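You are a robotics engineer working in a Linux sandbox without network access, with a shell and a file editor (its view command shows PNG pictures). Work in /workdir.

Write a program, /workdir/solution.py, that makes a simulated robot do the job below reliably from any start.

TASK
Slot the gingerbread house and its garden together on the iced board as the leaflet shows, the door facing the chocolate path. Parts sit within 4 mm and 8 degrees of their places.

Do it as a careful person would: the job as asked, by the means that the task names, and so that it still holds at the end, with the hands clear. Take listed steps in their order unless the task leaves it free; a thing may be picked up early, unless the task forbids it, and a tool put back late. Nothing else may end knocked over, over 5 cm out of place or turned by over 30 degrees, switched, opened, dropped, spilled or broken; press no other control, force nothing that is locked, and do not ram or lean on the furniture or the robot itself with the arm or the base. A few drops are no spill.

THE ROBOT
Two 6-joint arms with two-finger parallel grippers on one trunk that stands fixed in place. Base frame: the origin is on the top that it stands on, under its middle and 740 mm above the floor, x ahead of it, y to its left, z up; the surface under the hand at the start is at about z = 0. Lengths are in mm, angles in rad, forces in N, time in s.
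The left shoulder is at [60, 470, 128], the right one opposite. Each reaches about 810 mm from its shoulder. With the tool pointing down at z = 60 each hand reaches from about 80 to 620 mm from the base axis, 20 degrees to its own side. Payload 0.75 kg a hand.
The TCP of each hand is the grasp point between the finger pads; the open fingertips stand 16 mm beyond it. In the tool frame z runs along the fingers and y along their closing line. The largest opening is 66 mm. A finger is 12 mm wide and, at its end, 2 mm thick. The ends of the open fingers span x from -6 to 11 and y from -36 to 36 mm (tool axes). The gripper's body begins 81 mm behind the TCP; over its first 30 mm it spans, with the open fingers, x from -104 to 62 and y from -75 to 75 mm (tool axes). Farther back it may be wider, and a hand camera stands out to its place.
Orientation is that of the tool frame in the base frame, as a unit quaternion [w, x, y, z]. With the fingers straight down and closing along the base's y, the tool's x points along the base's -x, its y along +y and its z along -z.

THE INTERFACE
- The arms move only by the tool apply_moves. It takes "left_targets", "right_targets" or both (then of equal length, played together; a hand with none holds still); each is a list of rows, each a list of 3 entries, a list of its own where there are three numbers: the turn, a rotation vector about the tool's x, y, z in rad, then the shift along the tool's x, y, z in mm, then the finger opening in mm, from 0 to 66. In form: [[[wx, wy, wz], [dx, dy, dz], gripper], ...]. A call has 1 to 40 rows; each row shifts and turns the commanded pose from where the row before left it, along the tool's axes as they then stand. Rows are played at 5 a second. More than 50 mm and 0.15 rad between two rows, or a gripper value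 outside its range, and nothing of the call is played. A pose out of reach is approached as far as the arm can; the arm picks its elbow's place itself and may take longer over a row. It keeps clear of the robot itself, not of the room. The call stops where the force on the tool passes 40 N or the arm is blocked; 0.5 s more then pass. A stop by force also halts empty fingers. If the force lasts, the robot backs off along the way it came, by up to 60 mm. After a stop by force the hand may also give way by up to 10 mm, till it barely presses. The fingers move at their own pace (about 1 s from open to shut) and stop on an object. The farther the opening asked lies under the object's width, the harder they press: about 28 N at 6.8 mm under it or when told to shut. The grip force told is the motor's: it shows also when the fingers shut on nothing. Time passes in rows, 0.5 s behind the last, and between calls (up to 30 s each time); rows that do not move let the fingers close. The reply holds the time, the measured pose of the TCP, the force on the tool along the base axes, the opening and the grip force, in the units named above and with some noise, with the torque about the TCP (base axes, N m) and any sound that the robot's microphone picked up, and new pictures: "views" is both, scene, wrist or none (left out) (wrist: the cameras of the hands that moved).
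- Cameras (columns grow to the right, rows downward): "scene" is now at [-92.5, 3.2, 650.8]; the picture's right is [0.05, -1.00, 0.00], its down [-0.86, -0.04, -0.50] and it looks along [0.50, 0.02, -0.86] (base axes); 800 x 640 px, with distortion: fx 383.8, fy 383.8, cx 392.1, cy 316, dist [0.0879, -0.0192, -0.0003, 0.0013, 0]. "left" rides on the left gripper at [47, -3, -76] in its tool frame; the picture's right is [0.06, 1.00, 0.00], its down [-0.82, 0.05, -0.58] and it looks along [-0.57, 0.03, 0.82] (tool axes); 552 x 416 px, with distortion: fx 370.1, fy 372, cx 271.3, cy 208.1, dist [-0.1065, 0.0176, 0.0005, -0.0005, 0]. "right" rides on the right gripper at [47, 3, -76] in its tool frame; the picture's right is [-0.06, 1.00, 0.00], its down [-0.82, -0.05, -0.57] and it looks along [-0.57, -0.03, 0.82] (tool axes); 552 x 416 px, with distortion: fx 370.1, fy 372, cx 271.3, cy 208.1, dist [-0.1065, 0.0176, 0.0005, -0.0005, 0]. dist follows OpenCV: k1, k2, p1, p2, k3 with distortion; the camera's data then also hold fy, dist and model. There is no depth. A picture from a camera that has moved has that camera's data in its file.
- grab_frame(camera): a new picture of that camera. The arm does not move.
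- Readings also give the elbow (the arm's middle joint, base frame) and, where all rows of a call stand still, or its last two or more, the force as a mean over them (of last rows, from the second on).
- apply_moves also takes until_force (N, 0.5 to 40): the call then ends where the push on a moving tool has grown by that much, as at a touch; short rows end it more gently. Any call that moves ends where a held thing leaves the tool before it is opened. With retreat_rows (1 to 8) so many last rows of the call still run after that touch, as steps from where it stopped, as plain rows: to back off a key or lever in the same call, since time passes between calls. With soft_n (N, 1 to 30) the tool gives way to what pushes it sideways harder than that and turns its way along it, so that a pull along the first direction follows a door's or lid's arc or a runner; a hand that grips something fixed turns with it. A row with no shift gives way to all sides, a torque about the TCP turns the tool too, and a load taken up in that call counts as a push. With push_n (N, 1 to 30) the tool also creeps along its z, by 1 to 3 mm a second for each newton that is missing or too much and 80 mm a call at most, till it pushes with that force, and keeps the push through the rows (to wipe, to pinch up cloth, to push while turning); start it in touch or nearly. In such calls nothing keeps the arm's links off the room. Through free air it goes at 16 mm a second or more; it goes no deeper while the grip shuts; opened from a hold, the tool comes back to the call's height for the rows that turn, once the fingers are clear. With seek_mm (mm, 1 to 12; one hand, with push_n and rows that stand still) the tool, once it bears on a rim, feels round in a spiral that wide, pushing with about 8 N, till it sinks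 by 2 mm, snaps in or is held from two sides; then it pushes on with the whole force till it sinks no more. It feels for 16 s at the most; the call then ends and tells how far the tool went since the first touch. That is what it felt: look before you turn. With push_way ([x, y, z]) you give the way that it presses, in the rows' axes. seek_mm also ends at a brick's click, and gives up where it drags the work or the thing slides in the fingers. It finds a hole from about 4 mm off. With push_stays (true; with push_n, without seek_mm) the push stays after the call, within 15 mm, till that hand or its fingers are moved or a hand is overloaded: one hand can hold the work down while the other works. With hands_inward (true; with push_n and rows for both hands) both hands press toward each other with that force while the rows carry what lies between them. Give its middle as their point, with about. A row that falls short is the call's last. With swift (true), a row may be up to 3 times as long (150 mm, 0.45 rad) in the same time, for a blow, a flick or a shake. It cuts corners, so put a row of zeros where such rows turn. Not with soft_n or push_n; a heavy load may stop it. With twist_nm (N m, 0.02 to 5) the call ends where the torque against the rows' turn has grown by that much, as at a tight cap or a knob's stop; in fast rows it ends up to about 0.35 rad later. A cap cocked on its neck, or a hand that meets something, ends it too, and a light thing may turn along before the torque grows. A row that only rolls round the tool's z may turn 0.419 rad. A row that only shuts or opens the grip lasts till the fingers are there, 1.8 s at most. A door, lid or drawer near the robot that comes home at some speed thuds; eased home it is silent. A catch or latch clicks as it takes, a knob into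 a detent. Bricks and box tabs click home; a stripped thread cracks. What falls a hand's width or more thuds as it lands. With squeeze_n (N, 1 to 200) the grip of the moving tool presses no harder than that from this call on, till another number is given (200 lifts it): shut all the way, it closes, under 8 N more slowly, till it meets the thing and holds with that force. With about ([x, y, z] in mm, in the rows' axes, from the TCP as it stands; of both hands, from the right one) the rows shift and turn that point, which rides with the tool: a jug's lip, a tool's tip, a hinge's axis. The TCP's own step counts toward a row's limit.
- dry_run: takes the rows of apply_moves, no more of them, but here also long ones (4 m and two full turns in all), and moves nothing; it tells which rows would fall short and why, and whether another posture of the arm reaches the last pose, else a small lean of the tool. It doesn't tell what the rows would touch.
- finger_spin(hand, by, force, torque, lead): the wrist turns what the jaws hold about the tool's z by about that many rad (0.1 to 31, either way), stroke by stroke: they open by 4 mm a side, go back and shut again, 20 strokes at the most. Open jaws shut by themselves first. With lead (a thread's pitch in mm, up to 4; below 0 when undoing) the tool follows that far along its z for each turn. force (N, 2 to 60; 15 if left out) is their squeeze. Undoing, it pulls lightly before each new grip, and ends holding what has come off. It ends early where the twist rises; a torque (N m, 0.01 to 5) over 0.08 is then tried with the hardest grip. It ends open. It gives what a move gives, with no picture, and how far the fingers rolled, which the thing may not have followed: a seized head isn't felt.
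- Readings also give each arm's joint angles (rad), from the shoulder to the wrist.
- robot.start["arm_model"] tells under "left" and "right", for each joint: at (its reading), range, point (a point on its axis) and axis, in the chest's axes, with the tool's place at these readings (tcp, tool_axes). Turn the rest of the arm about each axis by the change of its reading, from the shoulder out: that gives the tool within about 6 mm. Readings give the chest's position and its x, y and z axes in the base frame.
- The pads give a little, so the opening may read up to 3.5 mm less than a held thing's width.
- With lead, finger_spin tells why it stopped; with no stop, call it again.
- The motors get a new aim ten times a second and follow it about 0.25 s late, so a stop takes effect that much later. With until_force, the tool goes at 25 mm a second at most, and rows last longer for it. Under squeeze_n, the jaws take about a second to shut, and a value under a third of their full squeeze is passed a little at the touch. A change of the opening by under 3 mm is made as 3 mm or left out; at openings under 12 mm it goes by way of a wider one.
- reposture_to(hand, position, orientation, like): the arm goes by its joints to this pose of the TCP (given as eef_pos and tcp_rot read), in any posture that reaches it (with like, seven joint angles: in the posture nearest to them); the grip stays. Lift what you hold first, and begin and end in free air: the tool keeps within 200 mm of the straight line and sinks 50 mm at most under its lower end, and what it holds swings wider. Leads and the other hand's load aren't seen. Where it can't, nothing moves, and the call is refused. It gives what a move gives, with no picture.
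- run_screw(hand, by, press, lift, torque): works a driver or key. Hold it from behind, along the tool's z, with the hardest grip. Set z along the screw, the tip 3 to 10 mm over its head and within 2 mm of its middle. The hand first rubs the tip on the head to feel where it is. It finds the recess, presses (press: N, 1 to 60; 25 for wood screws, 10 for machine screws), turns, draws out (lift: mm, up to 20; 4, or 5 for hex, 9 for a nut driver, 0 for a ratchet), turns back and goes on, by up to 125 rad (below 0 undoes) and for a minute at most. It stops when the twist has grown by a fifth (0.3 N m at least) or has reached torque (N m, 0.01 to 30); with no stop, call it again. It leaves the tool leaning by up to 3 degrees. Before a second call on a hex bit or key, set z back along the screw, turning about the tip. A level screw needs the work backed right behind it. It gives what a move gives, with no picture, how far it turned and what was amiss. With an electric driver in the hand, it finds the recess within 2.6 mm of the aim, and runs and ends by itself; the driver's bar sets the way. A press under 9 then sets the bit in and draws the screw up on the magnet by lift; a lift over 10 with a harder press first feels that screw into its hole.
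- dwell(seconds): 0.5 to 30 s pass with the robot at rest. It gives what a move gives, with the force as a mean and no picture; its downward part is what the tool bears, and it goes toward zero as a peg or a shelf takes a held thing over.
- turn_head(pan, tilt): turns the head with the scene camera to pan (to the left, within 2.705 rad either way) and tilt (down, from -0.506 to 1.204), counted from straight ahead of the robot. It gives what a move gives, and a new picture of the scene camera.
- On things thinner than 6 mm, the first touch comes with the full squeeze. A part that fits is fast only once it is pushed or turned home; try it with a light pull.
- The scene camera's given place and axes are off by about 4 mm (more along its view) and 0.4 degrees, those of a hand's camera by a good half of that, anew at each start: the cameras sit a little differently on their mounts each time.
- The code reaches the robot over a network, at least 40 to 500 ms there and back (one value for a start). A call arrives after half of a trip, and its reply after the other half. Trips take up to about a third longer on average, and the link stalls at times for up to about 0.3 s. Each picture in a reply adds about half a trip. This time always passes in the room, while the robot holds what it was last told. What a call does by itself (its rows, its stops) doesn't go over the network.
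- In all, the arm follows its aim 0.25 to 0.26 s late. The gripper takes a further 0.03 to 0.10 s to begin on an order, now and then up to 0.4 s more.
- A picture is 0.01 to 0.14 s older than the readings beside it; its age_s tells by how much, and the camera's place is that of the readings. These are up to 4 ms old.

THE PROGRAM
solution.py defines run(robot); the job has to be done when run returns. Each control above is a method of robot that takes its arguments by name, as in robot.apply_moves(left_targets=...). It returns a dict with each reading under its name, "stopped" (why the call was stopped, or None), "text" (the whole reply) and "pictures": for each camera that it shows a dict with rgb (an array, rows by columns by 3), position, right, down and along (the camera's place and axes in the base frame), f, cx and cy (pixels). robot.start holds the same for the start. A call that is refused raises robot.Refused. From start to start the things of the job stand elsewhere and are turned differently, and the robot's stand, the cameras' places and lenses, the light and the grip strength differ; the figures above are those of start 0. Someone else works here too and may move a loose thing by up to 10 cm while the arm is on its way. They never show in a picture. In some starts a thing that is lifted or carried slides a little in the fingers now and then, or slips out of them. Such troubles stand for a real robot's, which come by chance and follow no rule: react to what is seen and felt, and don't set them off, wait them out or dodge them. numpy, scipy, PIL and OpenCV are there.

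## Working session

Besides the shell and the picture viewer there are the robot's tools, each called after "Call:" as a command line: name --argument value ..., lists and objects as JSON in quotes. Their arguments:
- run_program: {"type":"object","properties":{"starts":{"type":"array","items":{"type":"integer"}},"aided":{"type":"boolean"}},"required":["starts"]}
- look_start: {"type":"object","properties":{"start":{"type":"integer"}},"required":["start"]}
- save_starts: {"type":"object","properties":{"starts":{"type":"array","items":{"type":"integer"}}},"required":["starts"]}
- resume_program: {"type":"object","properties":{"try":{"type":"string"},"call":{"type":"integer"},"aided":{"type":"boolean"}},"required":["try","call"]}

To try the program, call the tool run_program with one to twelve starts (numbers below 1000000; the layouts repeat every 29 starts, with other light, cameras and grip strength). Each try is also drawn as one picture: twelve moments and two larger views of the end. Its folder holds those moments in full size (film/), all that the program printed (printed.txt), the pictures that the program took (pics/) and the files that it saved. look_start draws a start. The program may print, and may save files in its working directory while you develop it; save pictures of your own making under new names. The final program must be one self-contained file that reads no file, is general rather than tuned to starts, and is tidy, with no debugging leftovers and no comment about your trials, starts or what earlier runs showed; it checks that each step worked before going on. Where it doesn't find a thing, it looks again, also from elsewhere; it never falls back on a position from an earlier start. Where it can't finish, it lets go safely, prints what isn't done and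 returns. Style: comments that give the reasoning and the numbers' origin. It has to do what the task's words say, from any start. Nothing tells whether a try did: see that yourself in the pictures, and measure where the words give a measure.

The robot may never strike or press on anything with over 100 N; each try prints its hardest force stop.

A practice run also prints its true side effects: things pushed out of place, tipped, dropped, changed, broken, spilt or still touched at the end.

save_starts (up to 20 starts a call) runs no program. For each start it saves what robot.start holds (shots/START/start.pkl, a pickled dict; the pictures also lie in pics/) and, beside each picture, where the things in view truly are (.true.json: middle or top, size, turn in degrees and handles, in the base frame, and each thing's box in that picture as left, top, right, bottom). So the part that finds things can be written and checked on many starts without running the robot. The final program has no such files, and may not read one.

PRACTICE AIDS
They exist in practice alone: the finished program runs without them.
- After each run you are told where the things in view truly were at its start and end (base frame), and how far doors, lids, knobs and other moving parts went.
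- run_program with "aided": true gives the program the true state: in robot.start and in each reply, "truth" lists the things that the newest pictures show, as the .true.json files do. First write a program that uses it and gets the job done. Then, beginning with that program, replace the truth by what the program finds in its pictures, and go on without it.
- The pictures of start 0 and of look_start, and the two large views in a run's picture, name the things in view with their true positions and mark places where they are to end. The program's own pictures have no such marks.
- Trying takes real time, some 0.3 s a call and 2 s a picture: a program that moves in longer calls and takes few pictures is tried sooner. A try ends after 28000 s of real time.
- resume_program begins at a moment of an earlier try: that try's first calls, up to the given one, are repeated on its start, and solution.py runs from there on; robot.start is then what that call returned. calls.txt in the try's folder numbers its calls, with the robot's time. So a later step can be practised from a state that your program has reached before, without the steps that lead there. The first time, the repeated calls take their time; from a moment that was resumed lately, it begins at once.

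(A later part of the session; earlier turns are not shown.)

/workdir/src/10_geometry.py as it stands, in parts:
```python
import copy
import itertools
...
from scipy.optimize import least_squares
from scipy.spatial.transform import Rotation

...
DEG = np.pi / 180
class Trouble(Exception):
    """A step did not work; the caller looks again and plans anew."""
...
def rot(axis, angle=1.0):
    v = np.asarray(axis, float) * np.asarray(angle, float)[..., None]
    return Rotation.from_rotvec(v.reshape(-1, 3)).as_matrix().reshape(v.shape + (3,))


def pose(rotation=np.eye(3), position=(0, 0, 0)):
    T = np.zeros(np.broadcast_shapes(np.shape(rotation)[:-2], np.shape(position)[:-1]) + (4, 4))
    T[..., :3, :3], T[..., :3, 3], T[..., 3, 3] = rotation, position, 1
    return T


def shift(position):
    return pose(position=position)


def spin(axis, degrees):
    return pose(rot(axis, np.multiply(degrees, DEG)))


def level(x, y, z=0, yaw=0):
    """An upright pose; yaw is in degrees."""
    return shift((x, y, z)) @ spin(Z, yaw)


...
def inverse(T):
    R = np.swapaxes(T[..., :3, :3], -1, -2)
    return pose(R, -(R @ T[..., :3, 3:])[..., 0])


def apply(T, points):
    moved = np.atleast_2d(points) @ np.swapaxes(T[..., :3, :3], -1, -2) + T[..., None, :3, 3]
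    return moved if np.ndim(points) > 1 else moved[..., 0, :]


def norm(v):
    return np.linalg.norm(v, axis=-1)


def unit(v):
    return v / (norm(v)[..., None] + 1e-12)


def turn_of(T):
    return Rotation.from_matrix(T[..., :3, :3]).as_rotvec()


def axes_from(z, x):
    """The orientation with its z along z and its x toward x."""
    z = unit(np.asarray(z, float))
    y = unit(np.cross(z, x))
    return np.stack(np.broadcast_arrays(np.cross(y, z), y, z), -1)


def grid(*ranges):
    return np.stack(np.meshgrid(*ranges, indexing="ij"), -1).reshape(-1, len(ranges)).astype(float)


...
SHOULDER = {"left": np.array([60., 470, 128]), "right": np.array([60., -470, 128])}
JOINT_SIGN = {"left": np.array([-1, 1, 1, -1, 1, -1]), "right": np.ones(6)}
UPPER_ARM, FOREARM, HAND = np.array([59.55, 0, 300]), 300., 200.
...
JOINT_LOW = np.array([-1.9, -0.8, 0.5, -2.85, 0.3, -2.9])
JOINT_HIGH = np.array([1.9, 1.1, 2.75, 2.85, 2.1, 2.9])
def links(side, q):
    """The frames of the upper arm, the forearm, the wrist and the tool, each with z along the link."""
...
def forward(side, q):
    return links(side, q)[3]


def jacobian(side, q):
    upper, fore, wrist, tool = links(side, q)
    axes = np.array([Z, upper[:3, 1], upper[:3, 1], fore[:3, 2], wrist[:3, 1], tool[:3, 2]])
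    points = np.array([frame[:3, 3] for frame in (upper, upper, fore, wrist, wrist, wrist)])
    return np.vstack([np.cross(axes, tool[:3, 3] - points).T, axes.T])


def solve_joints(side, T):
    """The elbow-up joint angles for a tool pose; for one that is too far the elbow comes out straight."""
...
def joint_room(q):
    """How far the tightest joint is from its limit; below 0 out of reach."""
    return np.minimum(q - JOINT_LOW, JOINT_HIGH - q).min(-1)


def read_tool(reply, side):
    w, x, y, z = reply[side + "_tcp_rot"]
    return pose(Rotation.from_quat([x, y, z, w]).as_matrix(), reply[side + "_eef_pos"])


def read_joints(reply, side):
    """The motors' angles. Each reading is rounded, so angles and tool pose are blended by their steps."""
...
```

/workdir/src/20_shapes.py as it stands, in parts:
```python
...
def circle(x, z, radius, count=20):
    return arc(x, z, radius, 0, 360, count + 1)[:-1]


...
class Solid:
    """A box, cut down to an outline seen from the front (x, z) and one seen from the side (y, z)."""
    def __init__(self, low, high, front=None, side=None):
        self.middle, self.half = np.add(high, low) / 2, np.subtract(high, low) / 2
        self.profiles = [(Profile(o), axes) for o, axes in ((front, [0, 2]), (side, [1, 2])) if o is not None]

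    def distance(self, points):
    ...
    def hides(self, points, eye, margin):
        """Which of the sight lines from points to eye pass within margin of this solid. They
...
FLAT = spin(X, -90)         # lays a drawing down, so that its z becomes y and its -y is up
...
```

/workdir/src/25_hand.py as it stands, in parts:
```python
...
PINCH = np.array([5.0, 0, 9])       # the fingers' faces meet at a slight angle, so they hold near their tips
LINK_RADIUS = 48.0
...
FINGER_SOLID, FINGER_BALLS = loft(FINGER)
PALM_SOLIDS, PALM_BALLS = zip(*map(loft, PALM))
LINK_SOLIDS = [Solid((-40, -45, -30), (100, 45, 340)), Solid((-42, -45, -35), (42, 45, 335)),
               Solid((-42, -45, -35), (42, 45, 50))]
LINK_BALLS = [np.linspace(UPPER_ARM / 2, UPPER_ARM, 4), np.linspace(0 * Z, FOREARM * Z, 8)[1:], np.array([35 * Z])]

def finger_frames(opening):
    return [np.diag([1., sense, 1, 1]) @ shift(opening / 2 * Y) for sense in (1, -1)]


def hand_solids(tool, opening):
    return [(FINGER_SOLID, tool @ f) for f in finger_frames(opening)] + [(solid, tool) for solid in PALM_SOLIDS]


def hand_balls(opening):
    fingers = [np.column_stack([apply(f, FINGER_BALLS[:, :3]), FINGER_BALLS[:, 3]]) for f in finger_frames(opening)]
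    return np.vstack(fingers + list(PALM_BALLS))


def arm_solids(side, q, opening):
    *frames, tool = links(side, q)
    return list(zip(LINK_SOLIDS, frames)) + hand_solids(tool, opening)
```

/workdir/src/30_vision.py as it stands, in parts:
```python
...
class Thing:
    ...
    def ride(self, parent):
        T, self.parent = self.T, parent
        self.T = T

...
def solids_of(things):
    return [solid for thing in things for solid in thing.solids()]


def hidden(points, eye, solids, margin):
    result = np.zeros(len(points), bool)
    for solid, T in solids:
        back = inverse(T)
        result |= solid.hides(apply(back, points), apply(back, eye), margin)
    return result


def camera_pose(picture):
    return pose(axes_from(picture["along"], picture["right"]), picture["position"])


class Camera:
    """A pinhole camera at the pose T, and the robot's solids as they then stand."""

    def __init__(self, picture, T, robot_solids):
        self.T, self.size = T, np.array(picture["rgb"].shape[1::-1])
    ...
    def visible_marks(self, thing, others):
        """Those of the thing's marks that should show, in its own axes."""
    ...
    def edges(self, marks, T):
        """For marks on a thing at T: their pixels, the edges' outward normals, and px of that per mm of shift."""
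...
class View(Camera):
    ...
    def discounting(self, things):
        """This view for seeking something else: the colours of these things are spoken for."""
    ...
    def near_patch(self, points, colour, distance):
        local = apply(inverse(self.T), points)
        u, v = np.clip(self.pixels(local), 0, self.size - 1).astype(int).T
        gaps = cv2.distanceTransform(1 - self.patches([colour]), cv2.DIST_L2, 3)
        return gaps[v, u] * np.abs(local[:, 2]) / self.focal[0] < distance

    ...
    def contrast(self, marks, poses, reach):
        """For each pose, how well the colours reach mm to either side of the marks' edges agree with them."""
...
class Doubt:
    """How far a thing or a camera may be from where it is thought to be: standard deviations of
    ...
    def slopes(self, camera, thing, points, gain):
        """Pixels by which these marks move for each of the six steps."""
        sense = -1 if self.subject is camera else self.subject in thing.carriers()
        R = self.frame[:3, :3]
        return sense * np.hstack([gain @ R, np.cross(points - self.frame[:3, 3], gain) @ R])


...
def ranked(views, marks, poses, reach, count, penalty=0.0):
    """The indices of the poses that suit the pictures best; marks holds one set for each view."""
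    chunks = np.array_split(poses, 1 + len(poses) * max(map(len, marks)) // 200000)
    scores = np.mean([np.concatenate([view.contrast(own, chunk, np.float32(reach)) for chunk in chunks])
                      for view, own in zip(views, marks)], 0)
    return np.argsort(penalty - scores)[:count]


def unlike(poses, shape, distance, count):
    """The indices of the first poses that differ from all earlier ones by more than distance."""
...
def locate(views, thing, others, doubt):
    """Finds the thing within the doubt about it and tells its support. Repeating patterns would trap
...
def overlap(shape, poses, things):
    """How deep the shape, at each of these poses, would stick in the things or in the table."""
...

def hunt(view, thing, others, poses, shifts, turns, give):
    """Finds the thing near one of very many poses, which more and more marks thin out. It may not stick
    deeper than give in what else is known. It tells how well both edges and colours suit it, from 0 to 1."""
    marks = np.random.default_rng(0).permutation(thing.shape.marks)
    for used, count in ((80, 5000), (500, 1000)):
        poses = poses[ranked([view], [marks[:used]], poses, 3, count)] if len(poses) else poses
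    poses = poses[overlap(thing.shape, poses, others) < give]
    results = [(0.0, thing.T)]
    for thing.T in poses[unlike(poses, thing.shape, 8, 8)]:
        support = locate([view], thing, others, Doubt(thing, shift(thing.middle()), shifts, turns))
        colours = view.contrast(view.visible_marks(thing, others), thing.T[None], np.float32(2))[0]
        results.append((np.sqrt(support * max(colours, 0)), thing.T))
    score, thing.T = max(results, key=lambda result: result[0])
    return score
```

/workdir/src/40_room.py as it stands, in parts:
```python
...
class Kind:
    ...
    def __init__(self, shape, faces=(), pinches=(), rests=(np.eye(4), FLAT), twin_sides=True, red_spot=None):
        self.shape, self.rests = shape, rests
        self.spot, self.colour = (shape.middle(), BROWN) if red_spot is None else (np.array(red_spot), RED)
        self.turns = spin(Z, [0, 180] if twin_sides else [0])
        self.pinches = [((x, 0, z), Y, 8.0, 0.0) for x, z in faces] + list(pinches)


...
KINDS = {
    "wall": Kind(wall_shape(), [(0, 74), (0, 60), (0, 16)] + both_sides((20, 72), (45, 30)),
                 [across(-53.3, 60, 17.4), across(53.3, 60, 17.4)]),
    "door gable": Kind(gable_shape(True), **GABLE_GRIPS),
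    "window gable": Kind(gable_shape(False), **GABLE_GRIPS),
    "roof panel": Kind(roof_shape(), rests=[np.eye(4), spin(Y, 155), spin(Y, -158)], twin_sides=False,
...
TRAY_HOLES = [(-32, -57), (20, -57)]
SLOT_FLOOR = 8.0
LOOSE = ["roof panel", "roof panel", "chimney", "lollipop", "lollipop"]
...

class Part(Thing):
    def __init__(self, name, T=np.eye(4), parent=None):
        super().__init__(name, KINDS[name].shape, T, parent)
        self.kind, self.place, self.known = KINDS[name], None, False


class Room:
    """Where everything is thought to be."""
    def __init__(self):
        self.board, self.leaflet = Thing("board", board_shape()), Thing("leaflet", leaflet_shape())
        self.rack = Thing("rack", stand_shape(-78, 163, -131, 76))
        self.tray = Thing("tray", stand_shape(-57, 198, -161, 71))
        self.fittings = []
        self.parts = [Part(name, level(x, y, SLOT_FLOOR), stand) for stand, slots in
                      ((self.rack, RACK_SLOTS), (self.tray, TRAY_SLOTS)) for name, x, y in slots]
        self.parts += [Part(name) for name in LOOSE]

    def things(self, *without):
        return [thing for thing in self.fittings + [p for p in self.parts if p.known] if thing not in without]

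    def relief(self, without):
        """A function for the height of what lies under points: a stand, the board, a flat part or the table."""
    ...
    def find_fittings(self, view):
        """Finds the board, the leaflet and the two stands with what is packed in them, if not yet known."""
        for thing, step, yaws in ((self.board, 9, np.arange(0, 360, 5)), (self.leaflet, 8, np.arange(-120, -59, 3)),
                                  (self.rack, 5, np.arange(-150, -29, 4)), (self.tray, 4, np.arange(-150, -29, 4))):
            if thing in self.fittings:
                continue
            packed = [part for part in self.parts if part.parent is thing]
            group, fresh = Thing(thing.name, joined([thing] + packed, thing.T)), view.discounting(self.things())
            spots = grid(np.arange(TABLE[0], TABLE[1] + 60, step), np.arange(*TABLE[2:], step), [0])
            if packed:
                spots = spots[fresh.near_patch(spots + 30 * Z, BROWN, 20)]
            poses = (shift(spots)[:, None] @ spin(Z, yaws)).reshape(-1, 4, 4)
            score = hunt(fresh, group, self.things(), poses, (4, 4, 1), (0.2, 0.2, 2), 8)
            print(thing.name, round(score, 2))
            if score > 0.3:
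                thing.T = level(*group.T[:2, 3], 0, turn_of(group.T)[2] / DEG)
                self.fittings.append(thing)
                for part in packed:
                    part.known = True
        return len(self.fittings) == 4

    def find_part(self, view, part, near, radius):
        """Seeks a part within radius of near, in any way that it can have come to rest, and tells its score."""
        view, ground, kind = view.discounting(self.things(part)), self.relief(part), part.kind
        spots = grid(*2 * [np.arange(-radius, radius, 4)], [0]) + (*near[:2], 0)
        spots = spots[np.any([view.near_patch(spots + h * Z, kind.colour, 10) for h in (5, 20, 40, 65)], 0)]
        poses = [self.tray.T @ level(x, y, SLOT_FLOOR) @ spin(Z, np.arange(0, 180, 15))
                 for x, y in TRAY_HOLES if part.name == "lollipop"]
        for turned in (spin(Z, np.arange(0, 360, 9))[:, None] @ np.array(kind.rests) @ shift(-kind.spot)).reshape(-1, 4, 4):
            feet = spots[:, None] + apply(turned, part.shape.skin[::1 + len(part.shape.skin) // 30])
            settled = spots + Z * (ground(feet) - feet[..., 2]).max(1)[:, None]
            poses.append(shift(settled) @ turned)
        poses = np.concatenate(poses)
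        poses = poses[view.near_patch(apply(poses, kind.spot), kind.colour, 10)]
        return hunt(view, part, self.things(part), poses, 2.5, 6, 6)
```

```bash
cd /workdir; python3 - <<'E'
import re
p='src/25_hand.py';s=open(p).read()
a=s.index('def hand_balls');b=s.index('def arm_solids')
s=s[:a]+'''def hand_points(opening):
    """The middles of the hand's balls for one opening or for each of many."""
    return HAND_BALLS[:, :3] + np.multiply.outer(opening, HAND_SLIDE)


'''+s[b:]
s=s.replace('''LINK_SOLIDS = [''','''# The palm is known less well than the fingers, so its balls are 4 mm fatter.
HAND_BALLS = np.vstack([FINGER_BALLS, FINGER_BALLS * (1, -1, 1, 1), np.vstack(PALM_BALLS) + (0, 0, 0, 4)])
HAND_SLIDE = np.outer(np.repeat([0.5, -0.5, 0], [len(FINGER_BALLS)] * 2 + [sum(map(len, PALM_BALLS))]), Y)
LINK_SOLIDS = [''')
s=s.replace('''def finger_frames(opening):
    return [np.diag([1., sense, 1, 1]) @ shift(opening / 2 * Y) for sense in (1, -1)]


def hand_solids(tool, opening):
    return [(FINGER_SOLID, tool @ f) for f in finger_frames(opening)] + [(solid, tool) for solid in PALM_SOLIDS]
''','''def hand_solids(tool, opening):
    fingers = [(FINGER_SOLID, tool @ np.diag([1., sense, 1, 1]) @ shift(opening / 2 * Y)) for sense in (1, -1)]
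    return fingers + [(solid, tool) for solid in PALM_SOLIDS]
''')
open(p,'w').write(s)

p='src/30_vision.py';s=open(p).read()
a=s.index('def hidden');b=s.index('def camera_pose')
s=s[:a]+'''def hidden(points, eye, solids, margin):
    result = np.zeros(len(points), bool)
    if not len(points):
        return result
    # All sight lines lie in a tube round the middle one; solids outside it are skipped.
    middle = points.mean(0)
    tube, way, length = norm(points - middle).max() + margin, unit(middle - eye), norm(middle - eye)
    for solid, T in solids:
        centre = T[:3, :3] @ solid.middle + T[:3, 3] - eye
        aside = centre - way * min(max(centre @ way, 0), length)
        if aside @ aside < (tube + solid.radius) ** 2:
            result |= solid.hides((points - T[:3, 3]) @ T[:3, :3], (eye - T[:3, 3]) @ T[:3, :3], margin)
    return result


'''+s[b:]
a=s.index('def hunt')
s=s[:a]+'''def hunt(views, thing, others, poses, shifts, turns, give):
    """Finds the thing near one of very many poses, which more and more marks thin out. It may not stick
    deeper than give in what else is known. It tells how well both edges and colours suit it, from 0 to 1."""
    marks = np.random.default_rng(0).permutation(thing.shape.marks)
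    for used, count in ((80, 5000), (500, 1000)):
        poses = poses[ranked(views, [marks[:used]] * len(views), poses, 3, count)] if len(poses) else poses
    poses = poses[overlap(thing.shape, poses, others) < give]
    results = [(0.0, thing.T)]
    for thing.T in poses[unlike(poses, thing.shape, 8, 8)]:
        support = locate(views, thing, others, Doubt(thing, shift(thing.middle()), shifts, turns))
        colours = np.mean([view.contrast(view.visible_marks(thing, others), thing.T[None], np.float32(2))
                           for view in views])
        results.append((np.sqrt(support * max(colours, 0)), thing.T))
    score, thing.T = max(results, key=lambda result: result[0])
    return score


def camera_doubt(camera):
    """What is left after calibration: the arm's play and sag."""
    return Doubt(camera, camera.T, 1.0, 0.3)


def information(camera, subject, landmarks, others):
    """What a picture would tell of the subject's pose, when the landmarks have to fix the camera's own."""
    doubts = [Doubt(subject, shift(subject.middle()), 1, 1), camera_doubt(camera)]
    H = np.diag(np.r_[np.zeros(6), doubts[1].sigma ** -2])
    for thing in [subject] + landmarks:
        marks = camera.visible_marks(thing, others)
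        if len(marks):
            points, gain = apply(thing.T, marks["point"]), camera.edges(marks, thing.T)[2]
            J = np.hstack([doubt.slopes(camera, thing, points, gain) for doubt in doubts])
            H += J.T @ J / 3.0 ** 2         # neighbouring marks err alike, so each counts as 3 px
    return H[:6, :6] - H[:6, 6:] @ np.linalg.solve(H[6:, 6:], H[6:, :6])


'''
open(p,'w').write(s)
p='src/20_shapes.py';s=open(p).read()
s=s.replace('''np.subtract(high, low) / 2
''','''np.subtract(high, low) / 2
        self.radius = norm(self.half)
''')
open(p,'w').write(s)

p='src/40_room.py';s=open(p).read()
s=s.replace("score = hunt(fresh, group","score = hunt([fresh], group").replace("            print(thing.name, round(score, 2))\n","")
a=s.index('    def find_part')
s=s[:a]+'''    def find_part(self, views, part, near, radius):
        """Seeks a part within radius of near, in any way that it can have come to rest, and tells its score."""
        views, ground, kind = [view.discounting(self.things(part)) for view in views], self.relief(part), part.kind

        def plausible(points):
            return np.all([view.near_patch(points, kind.colour, 10) for view in views], 0)

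        spots = grid(*2 * [np.arange(-radius, radius, 4)], [0]) + (*near[:2], 0)
        spots = spots[np.any([plausible(spots + height * Z) for height in (5, 20, 35, 50, 65)], 0)]
        poses = [self.tray.T @ level(x, y, SLOT_FLOOR) @ spin(Z, np.arange(0, 180, 15))
                 for x, y in TRAY_HOLES if part.name == "lollipop"]
        for turned in (spin(Z, np.arange(0, 360, 9))[:, None] @ np.array(kind.rests) @ shift(-kind.spot)).reshape(-1, 4, 4):
            feet = spots[:, None] + apply(turned, part.shape.skin[::1 + len(part.shape.skin) // 30])
            settled = spots + Z * (ground(feet) - feet[..., 2]).max(1)[:, None]
            poses.append(shift(settled) @ turned)
        poses = np.concatenate(poses)
        return hunt(views, part, self.things(part), poses[plausible(apply(poses, kind.spot))], 2.5, 6, 11)


'''
open(p,'w').write(s)
E
cat > src/50_arm.py <<'E'
# --------------------------------------------------------------------------- moving

SQUEEZE = 6.0       # N; biscuit cracks at about 20 N, and two hands may hold one piece at a time
LEVER = np.array([450., 450, 350, 150, 200, 80])        # about how far each joint moves the hand, in mm per rad


def extent(side, a, b):
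    """How far the tool shifts and turns from joint angles a to b, at its fastest rate."""
    T = forward(side, np.linspace(a, b, 9))
    steps = inverse(T[:-1]) @ T[1:]
    return 8 * norm(steps[:, :3, 3]).max(), max(8 * norm(turn_of(steps)).max(), np.abs(b - a).max())


def dead_band(q):
    """By how much a joint's aim has to lead it before it gives way, backward and forward. This is
    friction as the readings show it, lopsided by the weight that shoulder and elbow carry."""
    reach = UPPER_ARM[0] * np.cos(q[1]) + UPPER_ARM[2] * np.sin(q[1]) + FOREARM * np.sin(q[1] + q[2])
    return np.array([[-3.5, -0.095 * reach, -16, -4, -6, -3], [3.5, 0, 4, 4, 6, 3]]) / 1000


class Arm:
    """One arm. Its true joint angles q are the motors' plus offsets that calibration finds."""

    def __init__(self, robot, side, both):
        self.robot, self.side, self.both = robot, side, both
        self.lens = robot.start["pictures"][side]
        self.camera = inverse(read_tool(robot.start, side)) @ camera_pose(self.lens)
        self.offset, self.opening, self.load = np.zeros(6), 66.0, None
        self.margin = 35.0      # till it is calibrated, the hand may be 25 mm from where it is read
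        self.read(robot.start)
        self.aim, self.band = self.motors, dead_band(self.q)

    def read(self, reply):
        self.motors, self.gap = read_joints(reply, self.side), reply[self.side + "_finger_gap"]
        self.q = self.motors + self.offset
        self.T = forward(self.side, self.q)

    def solids(self):
        return arm_solids(self.side, self.q, self.gap)

    def call(self, control, **arguments):
        try:
            reply = control(**arguments)
        except self.robot.Refused as refusal:
            raise Trouble(f"a move was refused: {refusal}") from refusal
        for arm in self.both:
            arm.read(reply)
        return reply

    def rezero(self):
        """Rows count from the commanded pose, which no reading tells; this sets it to the measured one."""
        self.aim, self.band = self.motors, dead_band(self.q)
        T = forward(self.side, self.aim)
        x, y, z, w = Rotation.from_matrix(T[:3, :3]).as_quat()
        self.call(self.robot.reposture_to, hand=self.side, position=T[:3, 3].tolist(), orientation=[w, x, y, z],
                  like=np.insert(self.aim * JOINT_SIGN[self.side], 2, 0).tolist())

    def play(self, aims, **options):
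        """Commands these motor angles, one in each row."""
        for chunk in np.array_split(aims, 1 + (len(aims) - 1) // 40):
            T = forward(self.side, np.vstack([self.aim, chunk]))
            rows = [[turn_of(step).tolist(), step[:3, 3].tolist(), self.opening] for step in inverse(T[:-1]) @ T[1:]]
            reply = self.call(self.robot.apply_moves, **{self.side + "_targets": rows}, **options)
            self.aim = chunk[-1]
            if reply["stopped"] or "out of reach" in reply["text"]:
                self.rezero()
                raise Trouble(f"the {self.side} arm stopped: {reply['stopped'] or 'out of reach'}")
        return reply

    def rest(self, rows, **options):
        """Aims at the middle of the dead band, where the joints do not creep."""
        return self.play([self.motors + self.band.mean(0)] * rows, **options)

    def set_opening(self, opening):
        if opening != self.opening:
            self.opening = float(opening)
            self.rest(7, squeeze_n=SQUEEZE)

    def travel(self, path):
        """Follows straight lines in joint space, at up to 150 mm/s, easing into each corner."""
        aims = []
        for a, b in zip(path, path[1:]):
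            distance, turn = extent(self.side, a, b)
            count = int(max(distance / 30, turn / 0.12)) + 3
            pace = np.minimum(np.minimum(np.arange(count) + 1, count - np.arange(count)), 3)
            forward_share = np.clip(0.5 + (b - a) / 0.04, 0, 1)
            for q in a + np.outer(np.cumsum(pace) / pace.sum(), b - a):
                back, ahead = dead_band(q)
                aims.append(q - self.offset + back + (ahead - back) * forward_share)
        self.play(aims + aims[-1:])
        self.band = dead_band(self.q)

    def nudge(self, goal, point):
        """One small step toward a tool pose. The robot ignores turns under about 0.6 degrees,
        so if the tool is aligned that well, the three big joints alone bring point (tool axes) home."""
        step = solve_joints(self.side, goal) - self.q
        J = jacobian(self.side, self.q)
        J = J[:3] + np.cross(J[3:].T, self.T[:3, :3] @ point).T
        if norm(turn_of(inverse(self.T) @ goal)) < 0.7 * DEG:
            step = np.r_[np.linalg.solve(J[:, :3], apply(goal, point) - apply(self.T, point)), 0, 0, 0]
        if np.abs(step).max() > 0.1 or norm(J @ step) > 25:
            raise Trouble(f"the {self.side} arm is far from where it should be")
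        moving, way, joints = np.abs(step) * (norm(J.T) + 60) > 0.3, (step > 0).astype(int), np.arange(6)
        self.play([self.motors + step * moving + np.where(moving, self.band[way, joints], self.band.mean(0))])
        # What lead was left over is the better figure for the next step that way.
        self.band[way, joints] = np.where(moving, self.aim - self.motors, self.band[way, joints])

    def miss(self, goal, point):
        return apply(goal, point) - apply(self.T, point)

    def settle(self, goal, point, way):
        """Brings point within 0.6 mm of its goal across way, the direction in which it will go on."""
        if norm(self.miss(goal, point)) > 8 or norm(turn_of(inverse(self.T) @ goal)) > 2.5 * DEG:
            self.travel([self.q, solve_joints(self.side, goal)])
        for attempt in range(8):
            miss = self.miss(goal, point)
            if (norm(np.cross(miss, way)) < 0.6 + 0.07 * attempt and abs(miss @ way) < 2.5
                    and norm(turn_of(inverse(self.T) @ goal)) < 0.9 * DEG):
                break
            self.nudge(goal, point)

    def slide(self, goal, point, way, pace):
        """Goes along way to goal in steps of pace mm, keeping point on its line, and tells how far short it ended.
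        The arm yields about 3.6 N a mm, so giving up after 3.5 mm of lost motion limits the push to some 15 N."""
        lost = 0.0
        for _ in range(int(2 * abs(self.miss(goal, point) @ way) / pace) + 8):
            left = self.miss(goal, point) @ way
            if left < 0.6 or lost > 3.5:
                break
            step = min(left, max(left / 3, 2.0), pace if lost < 1 else 2.0)
            self.nudge(shift((step - left) * way) @ goal, point)
            made = left - self.miss(goal, point) @ way
            lost = max(lost + step - made - 0.5 * made, 0)
        if lost > 3.5:
            self.band = dead_band(self.q)
        return self.miss(goal, point) @ way


E
cat > src/60_plan.py <<'E'
# --------------------------------------------------------------------------- keeping clear

FAR = 40.0      # gaps wider than this are all alike


def post(x, y, radius, height):
    return Solid((x - radius, -height, y - radius), (x + radius, 0, y + radius), [circle(x, y, radius)]), FLAT


# The table, the trunk, and the room's wall, which stands about 130 mm to the left of the left shoulder.
FURNITURE = [(Solid((-900, -900, -300), (900, 900, 0)), np.eye(4)), post(-30, 0, 60, 700),
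             (Solid((-900, 585, 0), (900, 900, 900)), np.eye(4))]
SHOULDER_ZONES = [post(x, y, 115, 450) for x, y, _ in SHOULDER.values()]       # the robot refuses a hand in there


def gaps(points, radii, solids):
    """For each set of balls, the narrowest gap to any of the solids."""
    result = np.full(len(points), FAR)
    low, high = points.min(1) - np.max(radii), points.max(1) + np.max(radii)
    for solid, T in solids:
        centre, half = T[:3, :3] @ solid.middle + T[:3, 3], np.abs(T[:3, :3]) @ solid.half
        near = norm(np.maximum(np.maximum(low - centre, centre - high) - half, 0)) < np.maximum(result, 1e-9)
        if near.any():
            local = (points[near] - T[:3, 3]) @ T[:3, :3]
            result[near] = np.minimum(result[near], (solid.distance(local) - radii).min(1))
    return result


def clearance(side, q, opening, solids, cargo=None):
    """For each set of joint angles, how near the arm comes to anything; cargo are points in the tool's axes."""
    *frames, tool = links(side, q)
    limbs = np.concatenate([apply(frame, balls) for frame, balls in zip(frames, LINK_BALLS)], 1)
    result = gaps(limbs, LINK_RADIUS, solids + FURNITURE)
    hand = hand_points(np.broadcast_to(opening, len(q))) @ np.swapaxes(tool[:, :3, :3], 1, 2) + tool[:, None, :3, 3]
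    solids, split = solids + FURNITURE + SHOULDER_ZONES, 2 * len(FINGER_BALLS)
    groups = [(hand[:, :split], HAND_BALLS[:split, 3]), (hand[:, split:], HAND_BALLS[split:, 3])]
    for points, radii in groups + ([] if cargo is None else [(apply(tool, cargo), 1.0)]):
        result = np.minimum(result, gaps(points, radii, solids))
    # With the wrist folded far, the palm would meet the forearm, which is 50 mm thick.
    folded = (hand[:, split:] - frames[1][:, None, :3, 3]) @ frames[1][:, :3, :3]
    return np.where(((norm(folded[..., :2]) < 30) & (folded[..., 2] < FOREARM - 40)).any(1), -1, result)


def plan_path(side, start, goal, gap_at, margin, random):
    """A path of straight lines in joint space that keeps margin; near its ends only what they keep themselves.
    It is the shortest way through a cloud of poses, whose lines are checked only when they are wanted."""
    ends = np.array([start, goal])
    end_gaps = gap_at(ends)

    def clear(q):
        away = norm((q[:, None] - ends) * LEVER)
        return gap_at(q) >= np.minimum(margin, (end_gaps - 1 + margin / 100 * away).min(1))

    def line_clear(a, b):
        distance, turn = extent(side, a, b)
        q = np.linspace(a, b, int((distance + 130 * turn) / 12) + 3)[1:-1]
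        return clear(q[len(q) // 8::4]).all() and clear(q).all()

    if line_clear(start, goal):
        return [start, goal]
    nodes, checked = ends, {(0, 1): False}
    tools, between = forward(side, ends)[:, None], forward(side, np.linspace(start, goal, 6)[1:-1])[:, None]
    steps = np.outer([30, 70, 130, 200], Z)
    fresh = np.concatenate([shift(steps) @ tools, tools @ shift(-steps), shift(steps) @ between]).reshape(-1, 4, 4)
    fresh = solve_joints(side, fresh)
    for spread in (0.25, 0.45, 0.7):
        fresh = np.vstack([fresh, start + random.random((30, 1)) * (goal - start) + random.normal(0, spread, (30, 6))])
        fresh = np.clip(fresh, JOINT_LOW, JOINT_HIGH)
        nodes, fresh = np.vstack([nodes, fresh[clear(fresh)]]), fresh[:0]
        lengths = norm((nodes[:, None] - nodes) * LEVER) + 40
        for _ in range(60):
            for (i, j), good in checked.items():
                if not good:
                    lengths[i, j] = lengths[j, i] = 0
            came_from = dijkstra(lengths, indices=1, return_predecessors=True)[1]
            if came_from[0] < 0:
                break
            chain = [0]
            while chain[-1] != 1:
                chain.append(came_from[chain[-1]])
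            for line in map(tuple, np.sort(np.column_stack([chain[:-1], chain[1:]]))):
                if line not in checked:
                    checked[line] = line_clear(*nodes[list(line)])
                if not checked[line]:
                    break
            else:
                return list(nodes[chain])
    return None


def viewpoints(arm, target, solids, distances, lowest):
    """Joint angles from which the arm's camera faces target, from all round and at least lowest degrees up.
    The target lies 22 degrees off the tool's axis, in the part of the picture that the fingers leave free."""
    azimuth, elevation, distance = grid(np.arange(0, 360, 24), np.arange(lowest, 80, 16), distances).T
    rays = -(rot(Z, azimuth * DEG) @ rot(Y, -elevation * DEG))[:, :, 0]
    eyes = pose(axes_from(rays, Z), target - rays * distance[:, None])
    q = solve_joints(arm.side, eyes[:, None] @ spin(Z, np.arange(0, 360, 45)) @ spin(Y, 22) @ shift(-arm.camera[:3, 3]))
    effort = np.where(joint_room(q) > 0.05, norm((q - arm.q) * LEVER), np.inf)
    chosen = []
    for _ in range(3):      # the handiest roll that is clear
        rows = np.flatnonzero(np.isfinite(effort).any(1))
        best = effort[rows].argmin(1)
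        good = clearance(arm.side, q[rows, best], arm.opening, solids) >= min(arm.margin + 6, FAR)
        chosen += list(q[rows, best][good])
        effort[rows, best], effort[rows[good]] = np.inf, np.inf
    return np.reshape(chosen, (-1, 6))


# --------------------------------------------------------------------------- choosing grips
# A grip is the tool's pose in the part's axes, the width pinched, how far back
# along the tool the open fingers are clear of the part, and a cost.

GRIP = np.dtype([("T", float, (4, 4)), ("width", float), ("back", float), ("cost", float)])
SPARE = 14.0        # by so much the fingers are opened beyond the part


def opening_for(width):
    return np.minimum(width + SPARE, 66)


def way_out(shape, grips):
    """Sets how far each grip has to back off, and tells which can do so without touching the part."""
    points = hand_points(opening_for(grips["width"])) @ np.swapaxes(grips["T"][:, :3, :3], 1, 2) + grips["T"][:, None, :3, 3]
    free, going = np.ones(len(grips), bool), np.ones(len(grips), bool)
    for back in range(0, 121, 10):
        gap = gaps(points[going] - back * grips["T"][going, None, :3, 2], HAND_BALLS[:, 3], shape.solids)
        grips["back"][going] = back
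        free[going] = gap > 1.5
        going[going] = (gap > 1.5) & (gap < 14)
        if not going.any():
            break
    return free & ~going


@functools.cache
def all_grips(kind):
    """Every 15 degrees round each pinch, either way round, and also with just the fingers' very ends."""
    grips = []
    for point, line, width, cost in kind.pinches:
        frames = pose(axes_from(line, (0.01, 0.02, 1) if abs(line[2]) < 0.5 else X), point) @ spin(X, 90)
        frames = (frames @ spin(Y, np.arange(0, 360, 15)))[:, None] @ spin(Z, [0, 180])
        for shallow in (0, 4) if width != 8 else (0,):
            grips += [(T, width, 0, cost + shallow / 6) for T in frames.reshape(-1, 4, 4) @ shift(-PINCH - shallow * Z)]
    grips = np.array(grips, GRIP)
    shut = hand_points(grips["width"]) @ np.swapaxes(grips["T"][:, :3, :3], 1, 2) + grips["T"][:, None, :3, 3]
    palm = 2 * len(FINGER_BALLS)
    grips = grips[(gaps(shut[:, :palm], 0, kind.shape.solids) > -1)
                  & (gaps(shut[:, palm:], HAND_BALLS[palm:, 3], kind.shape.solids) > 4)]
    grips = grips[way_out(kind.shape, grips)]
    grips["cost"] += grips["back"] / 100
    return grips


def reach_cost(side, kind, P, grips, slack=0.0):
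    """The joint angles for holding a part at P by the grips, and a cost: for joints near their
    limits and for the twist that the part's weight puts on the pinch. Out of reach it is infinite."""
    tool = P @ grips["T"]
    q = solve_joints(side, tool)
    room = joint_room(q) + slack
    arm = apply(P, kind.shape.middle()) - apply(tool, PINCH)
    twisting = np.abs((np.cross(arm, Z) * tool[..., :3, 1]).sum(-1)) * kind.heft / 20
    return q, np.where(room > 0, 0.12 / (np.abs(room) + 0.05) + twisting, np.inf)


def dock_cost(side, kind, P, lift, grips, solids, slack=0.0):
    """The cost of each grip for taking up or setting down a part at P: the open hand
    must be able to come and go along its own axis, and the shut one along lift."""
    q, cost = reach_cost(side, kind, P, grips, slack)
    tool, gap = P @ grips["T"], np.full(len(grips), FAR)
    for back, up in ((0, 0), (1, 0), (0, 1), (0.5, 0), (0, 0.5)):
        good = np.flatnonzero(np.isfinite(cost))
        if not len(good):
            break
        there = solve_joints(side, shift(up * lift) @ tool[good] @ shift(np.outer(-back * grips["back"][good], Z)))
        width = grips["width"][good]
        gap[good] = np.minimum(gap[good], clearance(side, there, width if up else opening_for(width), solids))
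        fine = (joint_room(there) > -slack) & (np.abs(there - q[good]).max(1) < 0.9) & (gap[good] > 1 - 15 * slack)
        cost[good[~fine]] = np.inf
    return cost + 6 / (np.clip(gap, 0, 20) + 1)


def hands_apart(grip, others):
    """How far the hand on one grip stays from the other hand on each of the others, as either comes or goes."""
    gap = np.full(len(others), FAR)
    for own_back, other_back in ((0, 0), (0, 0.5), (0.5, 0), (0, 1), (1, 0)):
        good = np.flatnonzero(gap > 3)
        if len(good):
            own = grip["T"] @ shift(-own_back * grip["back"] * Z)
            T = others["T"][good] @ shift(np.outer(-other_back * others["back"][good], Z))
            points = hand_points(others["width"][good] + SPARE / 2) @ np.swapaxes(T[:, :3, :3], 1, 2) + T[:, None, :3, 3]
            gap[good] = np.minimum(gap[good], gaps(points, HAND_BALLS[:, 3], hand_solids(own, grip["width"] + SPARE / 2)))
    return gap


def best_few(grips, cost, count):
    """The cheapest feasible grips, with this cost added to their own."""
    grips = grips.copy()
    grips["cost"] += cost
    grips = grips[np.argsort(grips["cost"])[:count]]
    return grips[np.isfinite(grips["cost"])]


# How a part gets to its place: which arm holds it by which grip and, unless that grip will do, the
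# pose at which it is passed on: to a second grip in the air, or by being set down.
Route = collections.namedtuple("Route", "cost side grip via second", defaults=(None, None))
NO_ROUTE = Route(np.inf, None, None)
OTHER = {"left": "right", "right": "left"}


def route_by_handover(kind, side, firsts, seconds, solids, random):
    """The best pose over the middle of the table at which side passes the part to the other hand; low is safer."""
    count, best = 2500, NO_ROUTE
    lean = Rotation.random(count, random).as_rotvec() * random.random((count, 1))
    H = (pose(rot(Z, random.uniform(0, 7, count)) @ rot(lean), random.uniform((120, -130, 80), (420, 130, 300), (count, 3)))
         @ shift(-kind.shape.middle()))
    H = H[gaps(apply(H, kind.shape.skin[::4]), 0, solids + FURNITURE) > 30]
    reach = {}
    for first in firsts:
        if not len(seconds) or first["cost"] + seconds["cost"].min() + 2 > best.cost:
            break
        apart = hands_apart(first, seconds)
        for index in np.argsort(np.where(apart > 3, seconds["cost"] + 12 / np.maximum(apart, 1), np.inf))[:3]:
            if apart[index] <= 3:
                break
            second = seconds[index]
            if index not in reach:
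                reach[index] = reach_cost(OTHER[side], kind, H, second)
            (q1, cost1), (q2, cost2) = reach_cost(side, kind, H, first), reach[index]
            cost = first["cost"] + second["cost"] + 12 / apart[index] + cost1 + cost2 + H[:, 2, 3] / 200
            tries = np.argsort(cost)[:40]
            tries = tries[cost[tries] < best.cost]
            for own, q, grip in ((side, q1, first), (OTHER[side], q2, second)):
                if len(tries):
                    back = solve_joints(own, H[tries] @ grip["T"] @ shift(-grip["back"] * Z))
                    gap = np.minimum(*(clearance(own, at, opening_for(grip["width"]), solids) for at in (q[tries], back)))
                    tries = tries[(gap > 18) & (joint_room(back) > 0.03) & (np.abs(back - q[tries]).max(1) < 0.9)]
            for k in tries:
                giver = arm_solids(side, q1[k], first["width"])
                taker = arm_solids(OTHER[side], q2[k], second["width"])
                if min(clearance(OTHER[side], q2[k, None], 66, giver[:3]), clearance(side, q1[k, None], 66, taker[:3])) > 15:
                    best = Route(cost[k], side, first, H[k], second)
                    break
    return best


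def table_poses(kind, rest, solids):
    """Poses in which the part lies on free table."""
    poses = (shift(grid(np.arange(90, 540, 20), np.arange(-300, 301, 30), [0]))[:, None]
             @ spin(Z, np.arange(0, 360, 30))).reshape(-1, 4, 4)
    poses = poses @ shift(-apply(rest, kind.shape.skin)[:, 2].min() * Z) @ rest @ shift(-kind.shape.middle() * (1, 1, 0))
    skin = kind.shape.skin[::1 + len(kind.shape.skin) // 60]
    return poses[gaps(apply(poses, skin), 0, solids + FURNITURE[1:] + SHOULDER_ZONES) > 14]


def route_by_table(kind, side, firsts, seconds, solids, poses):
    """The best of the poses for side to set the part down, so that an arm can take it by one of its seconds."""
    best = NO_ROUTE
    for taker, goals in seconds.items():
        if not len(goals) or not len(firsts) or not len(poses):
            continue
        steps = ((side, firsts), (taker, goals))
        hope = sum((reach_cost(arm, kind, poses[:, None], grips[:12])[1] + grips["cost"][:12]).min(1) for arm, grips in steps)
        for k in np.argsort(hope)[:40:2]:
            if hope[k] + 1 > best.cost:
                break
            first, second = (grips["cost"] + dock_cost(arm, kind, poses[k], 25 * Z, grips, solids) for arm, grips in steps)
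            if first.min() + second.min() < best.cost:
                best = Route(first.min() + second.min(), side, firsts[first.argmin()], poses[k])
    return best


E
sed -i 's/^import copy$/import collections\nimport copy\nimport functools/; s/^from scipy.spatial.transform/from scipy.sparse.csgraph import dijkstra\nfrom scipy.spatial.transform/' src/10_geometry.py; head -12 src/10_geometry.py; python3 --version
```

```text
import collections
import copy
import functools
import itertools

import cv2
import numpy as np
from scipy.optimize import least_squares
from scipy.sparse.csgraph import dijkstra
from scipy.spatial.transform import Rotation

X, Y, Z = np.eye(3)
Python 3.13.15
```

```bash
cd /workdir; python3 - <<'E'
p='src/40_room.py';s=open(p).read()
s=s.replace('''        self.shape, self.rests = shape, rests
''','''        self.shape, self.rests = shape, rests
        self.heft = np.prod(np.sort(np.ptp(shape.skin, axis=0))[1:]) / 12000       # about 1 for a wall
''')
s=s.replace('''class Part(Thing):''','''class Place:
    """Where a part belongs, in the board's axes. It goes in along its own z, depth mm from the first
    touch, and point (its own axes) has to find the way. Anchors are the places and spots that it sits on."""

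    def __init__(self, name, T, depth=SLOT_DEPTH, point=(0, 0, 0), anchors=()):
        self.name, self.T, self.depth, self.point, self.anchors = name, T, depth, np.array(point, float), anchors
        self.part = None

    def goal(self, board):
        """Its pose in the room, moved along with the anchors: they have some play in their own slots."""
        if not self.anchors:
            return board.T @ self.T
        spots = np.array([spot for _, spot in self.anchors], float)
        moved = np.array([apply(place.part.local @ inverse(place.T), spot) for place, spot in self.anchors])
        span, middle = spots[1] - spots[0], spots.mean(0)
        turn = np.cross(span, moved[1] - moved[0])[2] / (span @ span)
        return board.T @ pose(rot(Z, turn), (*moved.mean(0)[:2], middle[2])) @ shift(-middle) @ self.T

    def miss(self, part, board):
        """How far the part is from this place: mm at its middle or its foot, and degrees."""
        errors = inverse(board.T @ self.T) @ part.T @ part.kind.turns
        error = errors[norm(turn_of(errors)).argmin()]
        points = np.array([part.shape.middle(), self.point])
        return norm(apply(error, points) - points).max(), norm(turn_of(error)) / DEG


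def leaflet_steps():
    """The leaflet's nine steps. The slots were measured on the board, which they are marked out on."""
    def in_slots(name, *spots, yaw=0):
        return [Place(name, level(x, y, BOARD_TOP - SLOT_DEPTH, yaw)) for x, y in spots]

    walls = in_slots("wall", (-45, 35), (45, 35), yaw=90)
    gables = [Place(name, level(0, y, BOARD_TOP), 80, (0, 0, 40), [(wall, (wall.T[0, 3], y, 80)) for wall in walls])
              for name, y in (("door gable", -5), ("window gable", 75))]
    roofs = [Place("roof panel", level(0, 35, BOARD_TOP + APEX, yaw) @ spin(Y, SLOPE) @ shift(X), 16, (30, 0, 0),
                   [(gable, (x, gable.T[1, 3], 130)) for gable in gables]) for yaw, x in ((0, 30), (180, -30))]
    chimney = Place("chimney", level(0, 35, 142.6), 10, (0, 0, 5), [(roof, (0, y, 148)) for roof, y in zip(roofs, (-35, 105))])
    return [walls, gables, roofs, [chimney], in_slots("tree", (-116, 60), (116, 60)),
            in_slots("man", (-112, -45)) + in_slots("snowman", (112, -45)),
            in_slots("lollipop", (-36, -75), (36, -75)), in_slots("fence", (-98, -100), (98, -100))]


class Part(Thing):''')
s=s.replace('''        self.parts += [Part(name) for name in LOOSE]
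''','''        self.parts += [Part(name) for name in LOOSE]
        self.steps = leaflet_steps()
''')
open(p,'w').write(s)
E
cat >> src/60_plan.py <<'E'
HOVER = 18.0        # how far over its first touch a part is held to be looked at


def lift_of(part):
    """The straight move that frees a part from where it rests."""
    return 28 * Z if part.place is None else (part.place.depth + HOVER) * part.T[:3, 2]


def place_costs(side, kind, goal, place, grips, solids, slack=0.0):
    """For each way round that the part can sit, the cost of each grip there."""
    return np.array([dock_cost(side, kind, goal @ turn, (place.depth + HOVER) * goal[:3, 2], grips, solids, slack)
                     for turn in kind.turns])


def find_route(room, part, place, held, random):
    """The cheapest Route to the place. held is None, or the side and the grip that have the part now;
    that grip is judged more leniently, so that a little play in it does not overturn the plan."""
    kind, solids, goal = part.kind, solids_of(room.things(part)), place.goal(room.board)
    grips, routes = all_grips(kind), [NO_ROUTE]
    if held:
        side, grip = held
        firsts = {side: grip}
        routes.append(Route(place_costs(side, kind, goal, place, grip, solids, 0.06).min() - 3, side, grip[0]))
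        if np.isfinite(routes[-1].cost):
            return routes[-1]
    at_place = {side: place_costs(side, kind, goal, place, grips, solids).min(0) for side in OTHER}
    seconds = {side: best_few(grips, cost, 50) for side, cost in at_place.items()}
    if not held:
        at_start = {side: dock_cost(side, kind, part.T, lift_of(part), grips, solids) for side in OTHER}
        firsts = {side: best_few(grips, cost, 30) for side, cost in at_start.items()}
        for side in OTHER:
            routes += [Route(grip["cost"], side, grip) for grip in best_few(grips, at_start[side] + at_place[side], 1)]
    # Passing a part on costs as much as a very tight grip would.
    for side in firsts if min(route.cost for route in routes) > 8 else ():
        passes = [route_by_handover(kind, side, firsts[side], seconds[OTHER[side]], solids, random)]
        if part.name in ("roof panel", "chimney"):
            passes.append(route_by_table(kind, side, firsts[side], seconds, solids, table_poses(kind, np.eye(4), solids)))
        routes += [route._replace(cost=route.cost + 3) for route in passes]
    # Failing that, the other hand takes it by any plain grip, and the search starts again from there.
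    for side in firsts if min(route.cost for route in routes) == np.inf and any(map(len, seconds.values())) else ():
        plain = best_few(grips, random.random(len(grips)), 60)
        routes.append(route_by_handover(kind, side, firsts[side], plain, solids, random))
    return min(routes, key=lambda route: route.cost)


E
cat >> dev/lib.py <<'E'

LEAF={0:(517,-199,-85),1:(527,-233,-87),2:(516,-236,-90),3:(526,-259,-87),4:(518,-231,-91),5:(514,-301,-86),6:(533,-308,-85),7:(505,-293,-91),8:(513,-254,-96),9:(535,-297,-88),10:(492,-294,-91),11:(518,-285,-92),12:(523,-273,-87),13:(526,-235,-88),14:(524,-247,-95),15:(497,-262,-89),16:(470,-244,-87),17:(510,-232,-94),18:(519,-269,-94),19:(514,-289,-88),20:(461,-283,-91),21:(526,-224,-92),22:(467,-311,-87),23:(505,-288,-81),24:(502,-281,-98),25:(488,-241,-91),26:(497,-293,-89),27:(525,-224,-87),28:(509,-226,-92)}
def true_room(n):
    tr=json.load(open(f'/workdir/shots/{n}/pics/000_scene.true.json'))['things'];room=Room()
    def named(k): return [t for t in tr if k in t['name']]
    b=named('iced')[0];room.board.T=level(*b['centre'][:2],0,b['yaw'])
    d=named('door')[0];room.rack.T=level(*d['centre'][:2],0,d['yaw'])
    f=min(named('fence'),key=lambda t:t['centre'][0]);room.tray.T=level(*f['centre'][:2],0,f['yaw'])
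    x,y,a=LEAF[n];room.leaflet.T=level(x,y,0,a)
    room.fittings=[room.board,room.leaflet,room.rack,room.tray]
    for p,t in zip(room.parts[10:],named('roof')+named('chim')+named('lolli')):
        R=spin(Z,t['yaw'])@spin(X,t['tilt'])
        if p.name=='chimney' and t['tilt']>80 and t['centre'][2]>16: R=spin(Z,t['yaw'])@spin(Y,90)
        p.T=shift(t['centre'])@R@shift(-p.shape.middle())
    for p in room.parts: p.known=True
    return room
E
cat > dev/f1.py <<'E'
from lib import *
t=time.time()
for k,kind in KINDS.items():
    g=all_grips(kind);print(k,len(g),round(kind.heft,2),'%.1fs'%(time.time()-t),end='; ')
print()
rng=np.random.default_rng(0)
for n in map(int,sys.argv[1:]):
    room=true_room(n);out=[];t=time.time()
    for step in room.steps:
        for place in sorted(step,key=lambda p:-(room.board.T@p.T)[:2,3].sum()):
            rs=[(find_route(room,p,place,None,rng),p) for p in room.parts if p.name==place.name and p.place is None]
            r,p=min(rs,key=lambda x:x[0].cost)
            out.append('%s:%s%s%.0f'%(place.name[:3],(r.side or '?')[0].upper(),'' if r.via is None else 't' if r.second is None else 'h',r.cost))
            p.T=room.board.T@place.T;p.ride(room.board);p.place=place;place.part=p
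    print(n,' '.join(out),'%.0fs'%(time.time()-t),flush=True)
E
export OMP_NUM_THREADS=1; time python3 dev/f1.py 21 0
```

```text
wall 196 0.95 0.3s; door gable 263 1.27 0.6s; window gable 263 1.27 0.9s; roof panel 232 1.07 1.4s; chimney 384 0.15 1.8s; tree 235 0.4 2.1s; man 238 0.41 2.3s; snowman 342 0.31 2.6s; lollipop 459 0.18 3.3s; fence 288 0.3 3.6s; 
21 wal:L1 wal:L2 win:L1 doo:L1 roo:Rt7 roo:R2 chi:R1 tre:L1 tre:Lh8 man:L1 sno:L2 lol:R3 lol:R2 fen:Rh8 fen:R2 14s
0 wal:L1 wal:L2 win:L1 doo:L1 roo:Rt7 roo:R2 chi:R2 tre:L1 tre:Lh8 man:L1 sno:L2 lol:Rh9 lol:?inf fen:Rh8 fen:R2 14s
real	0m32.893s
user	0m31.918s
sys	0m0.397s
```

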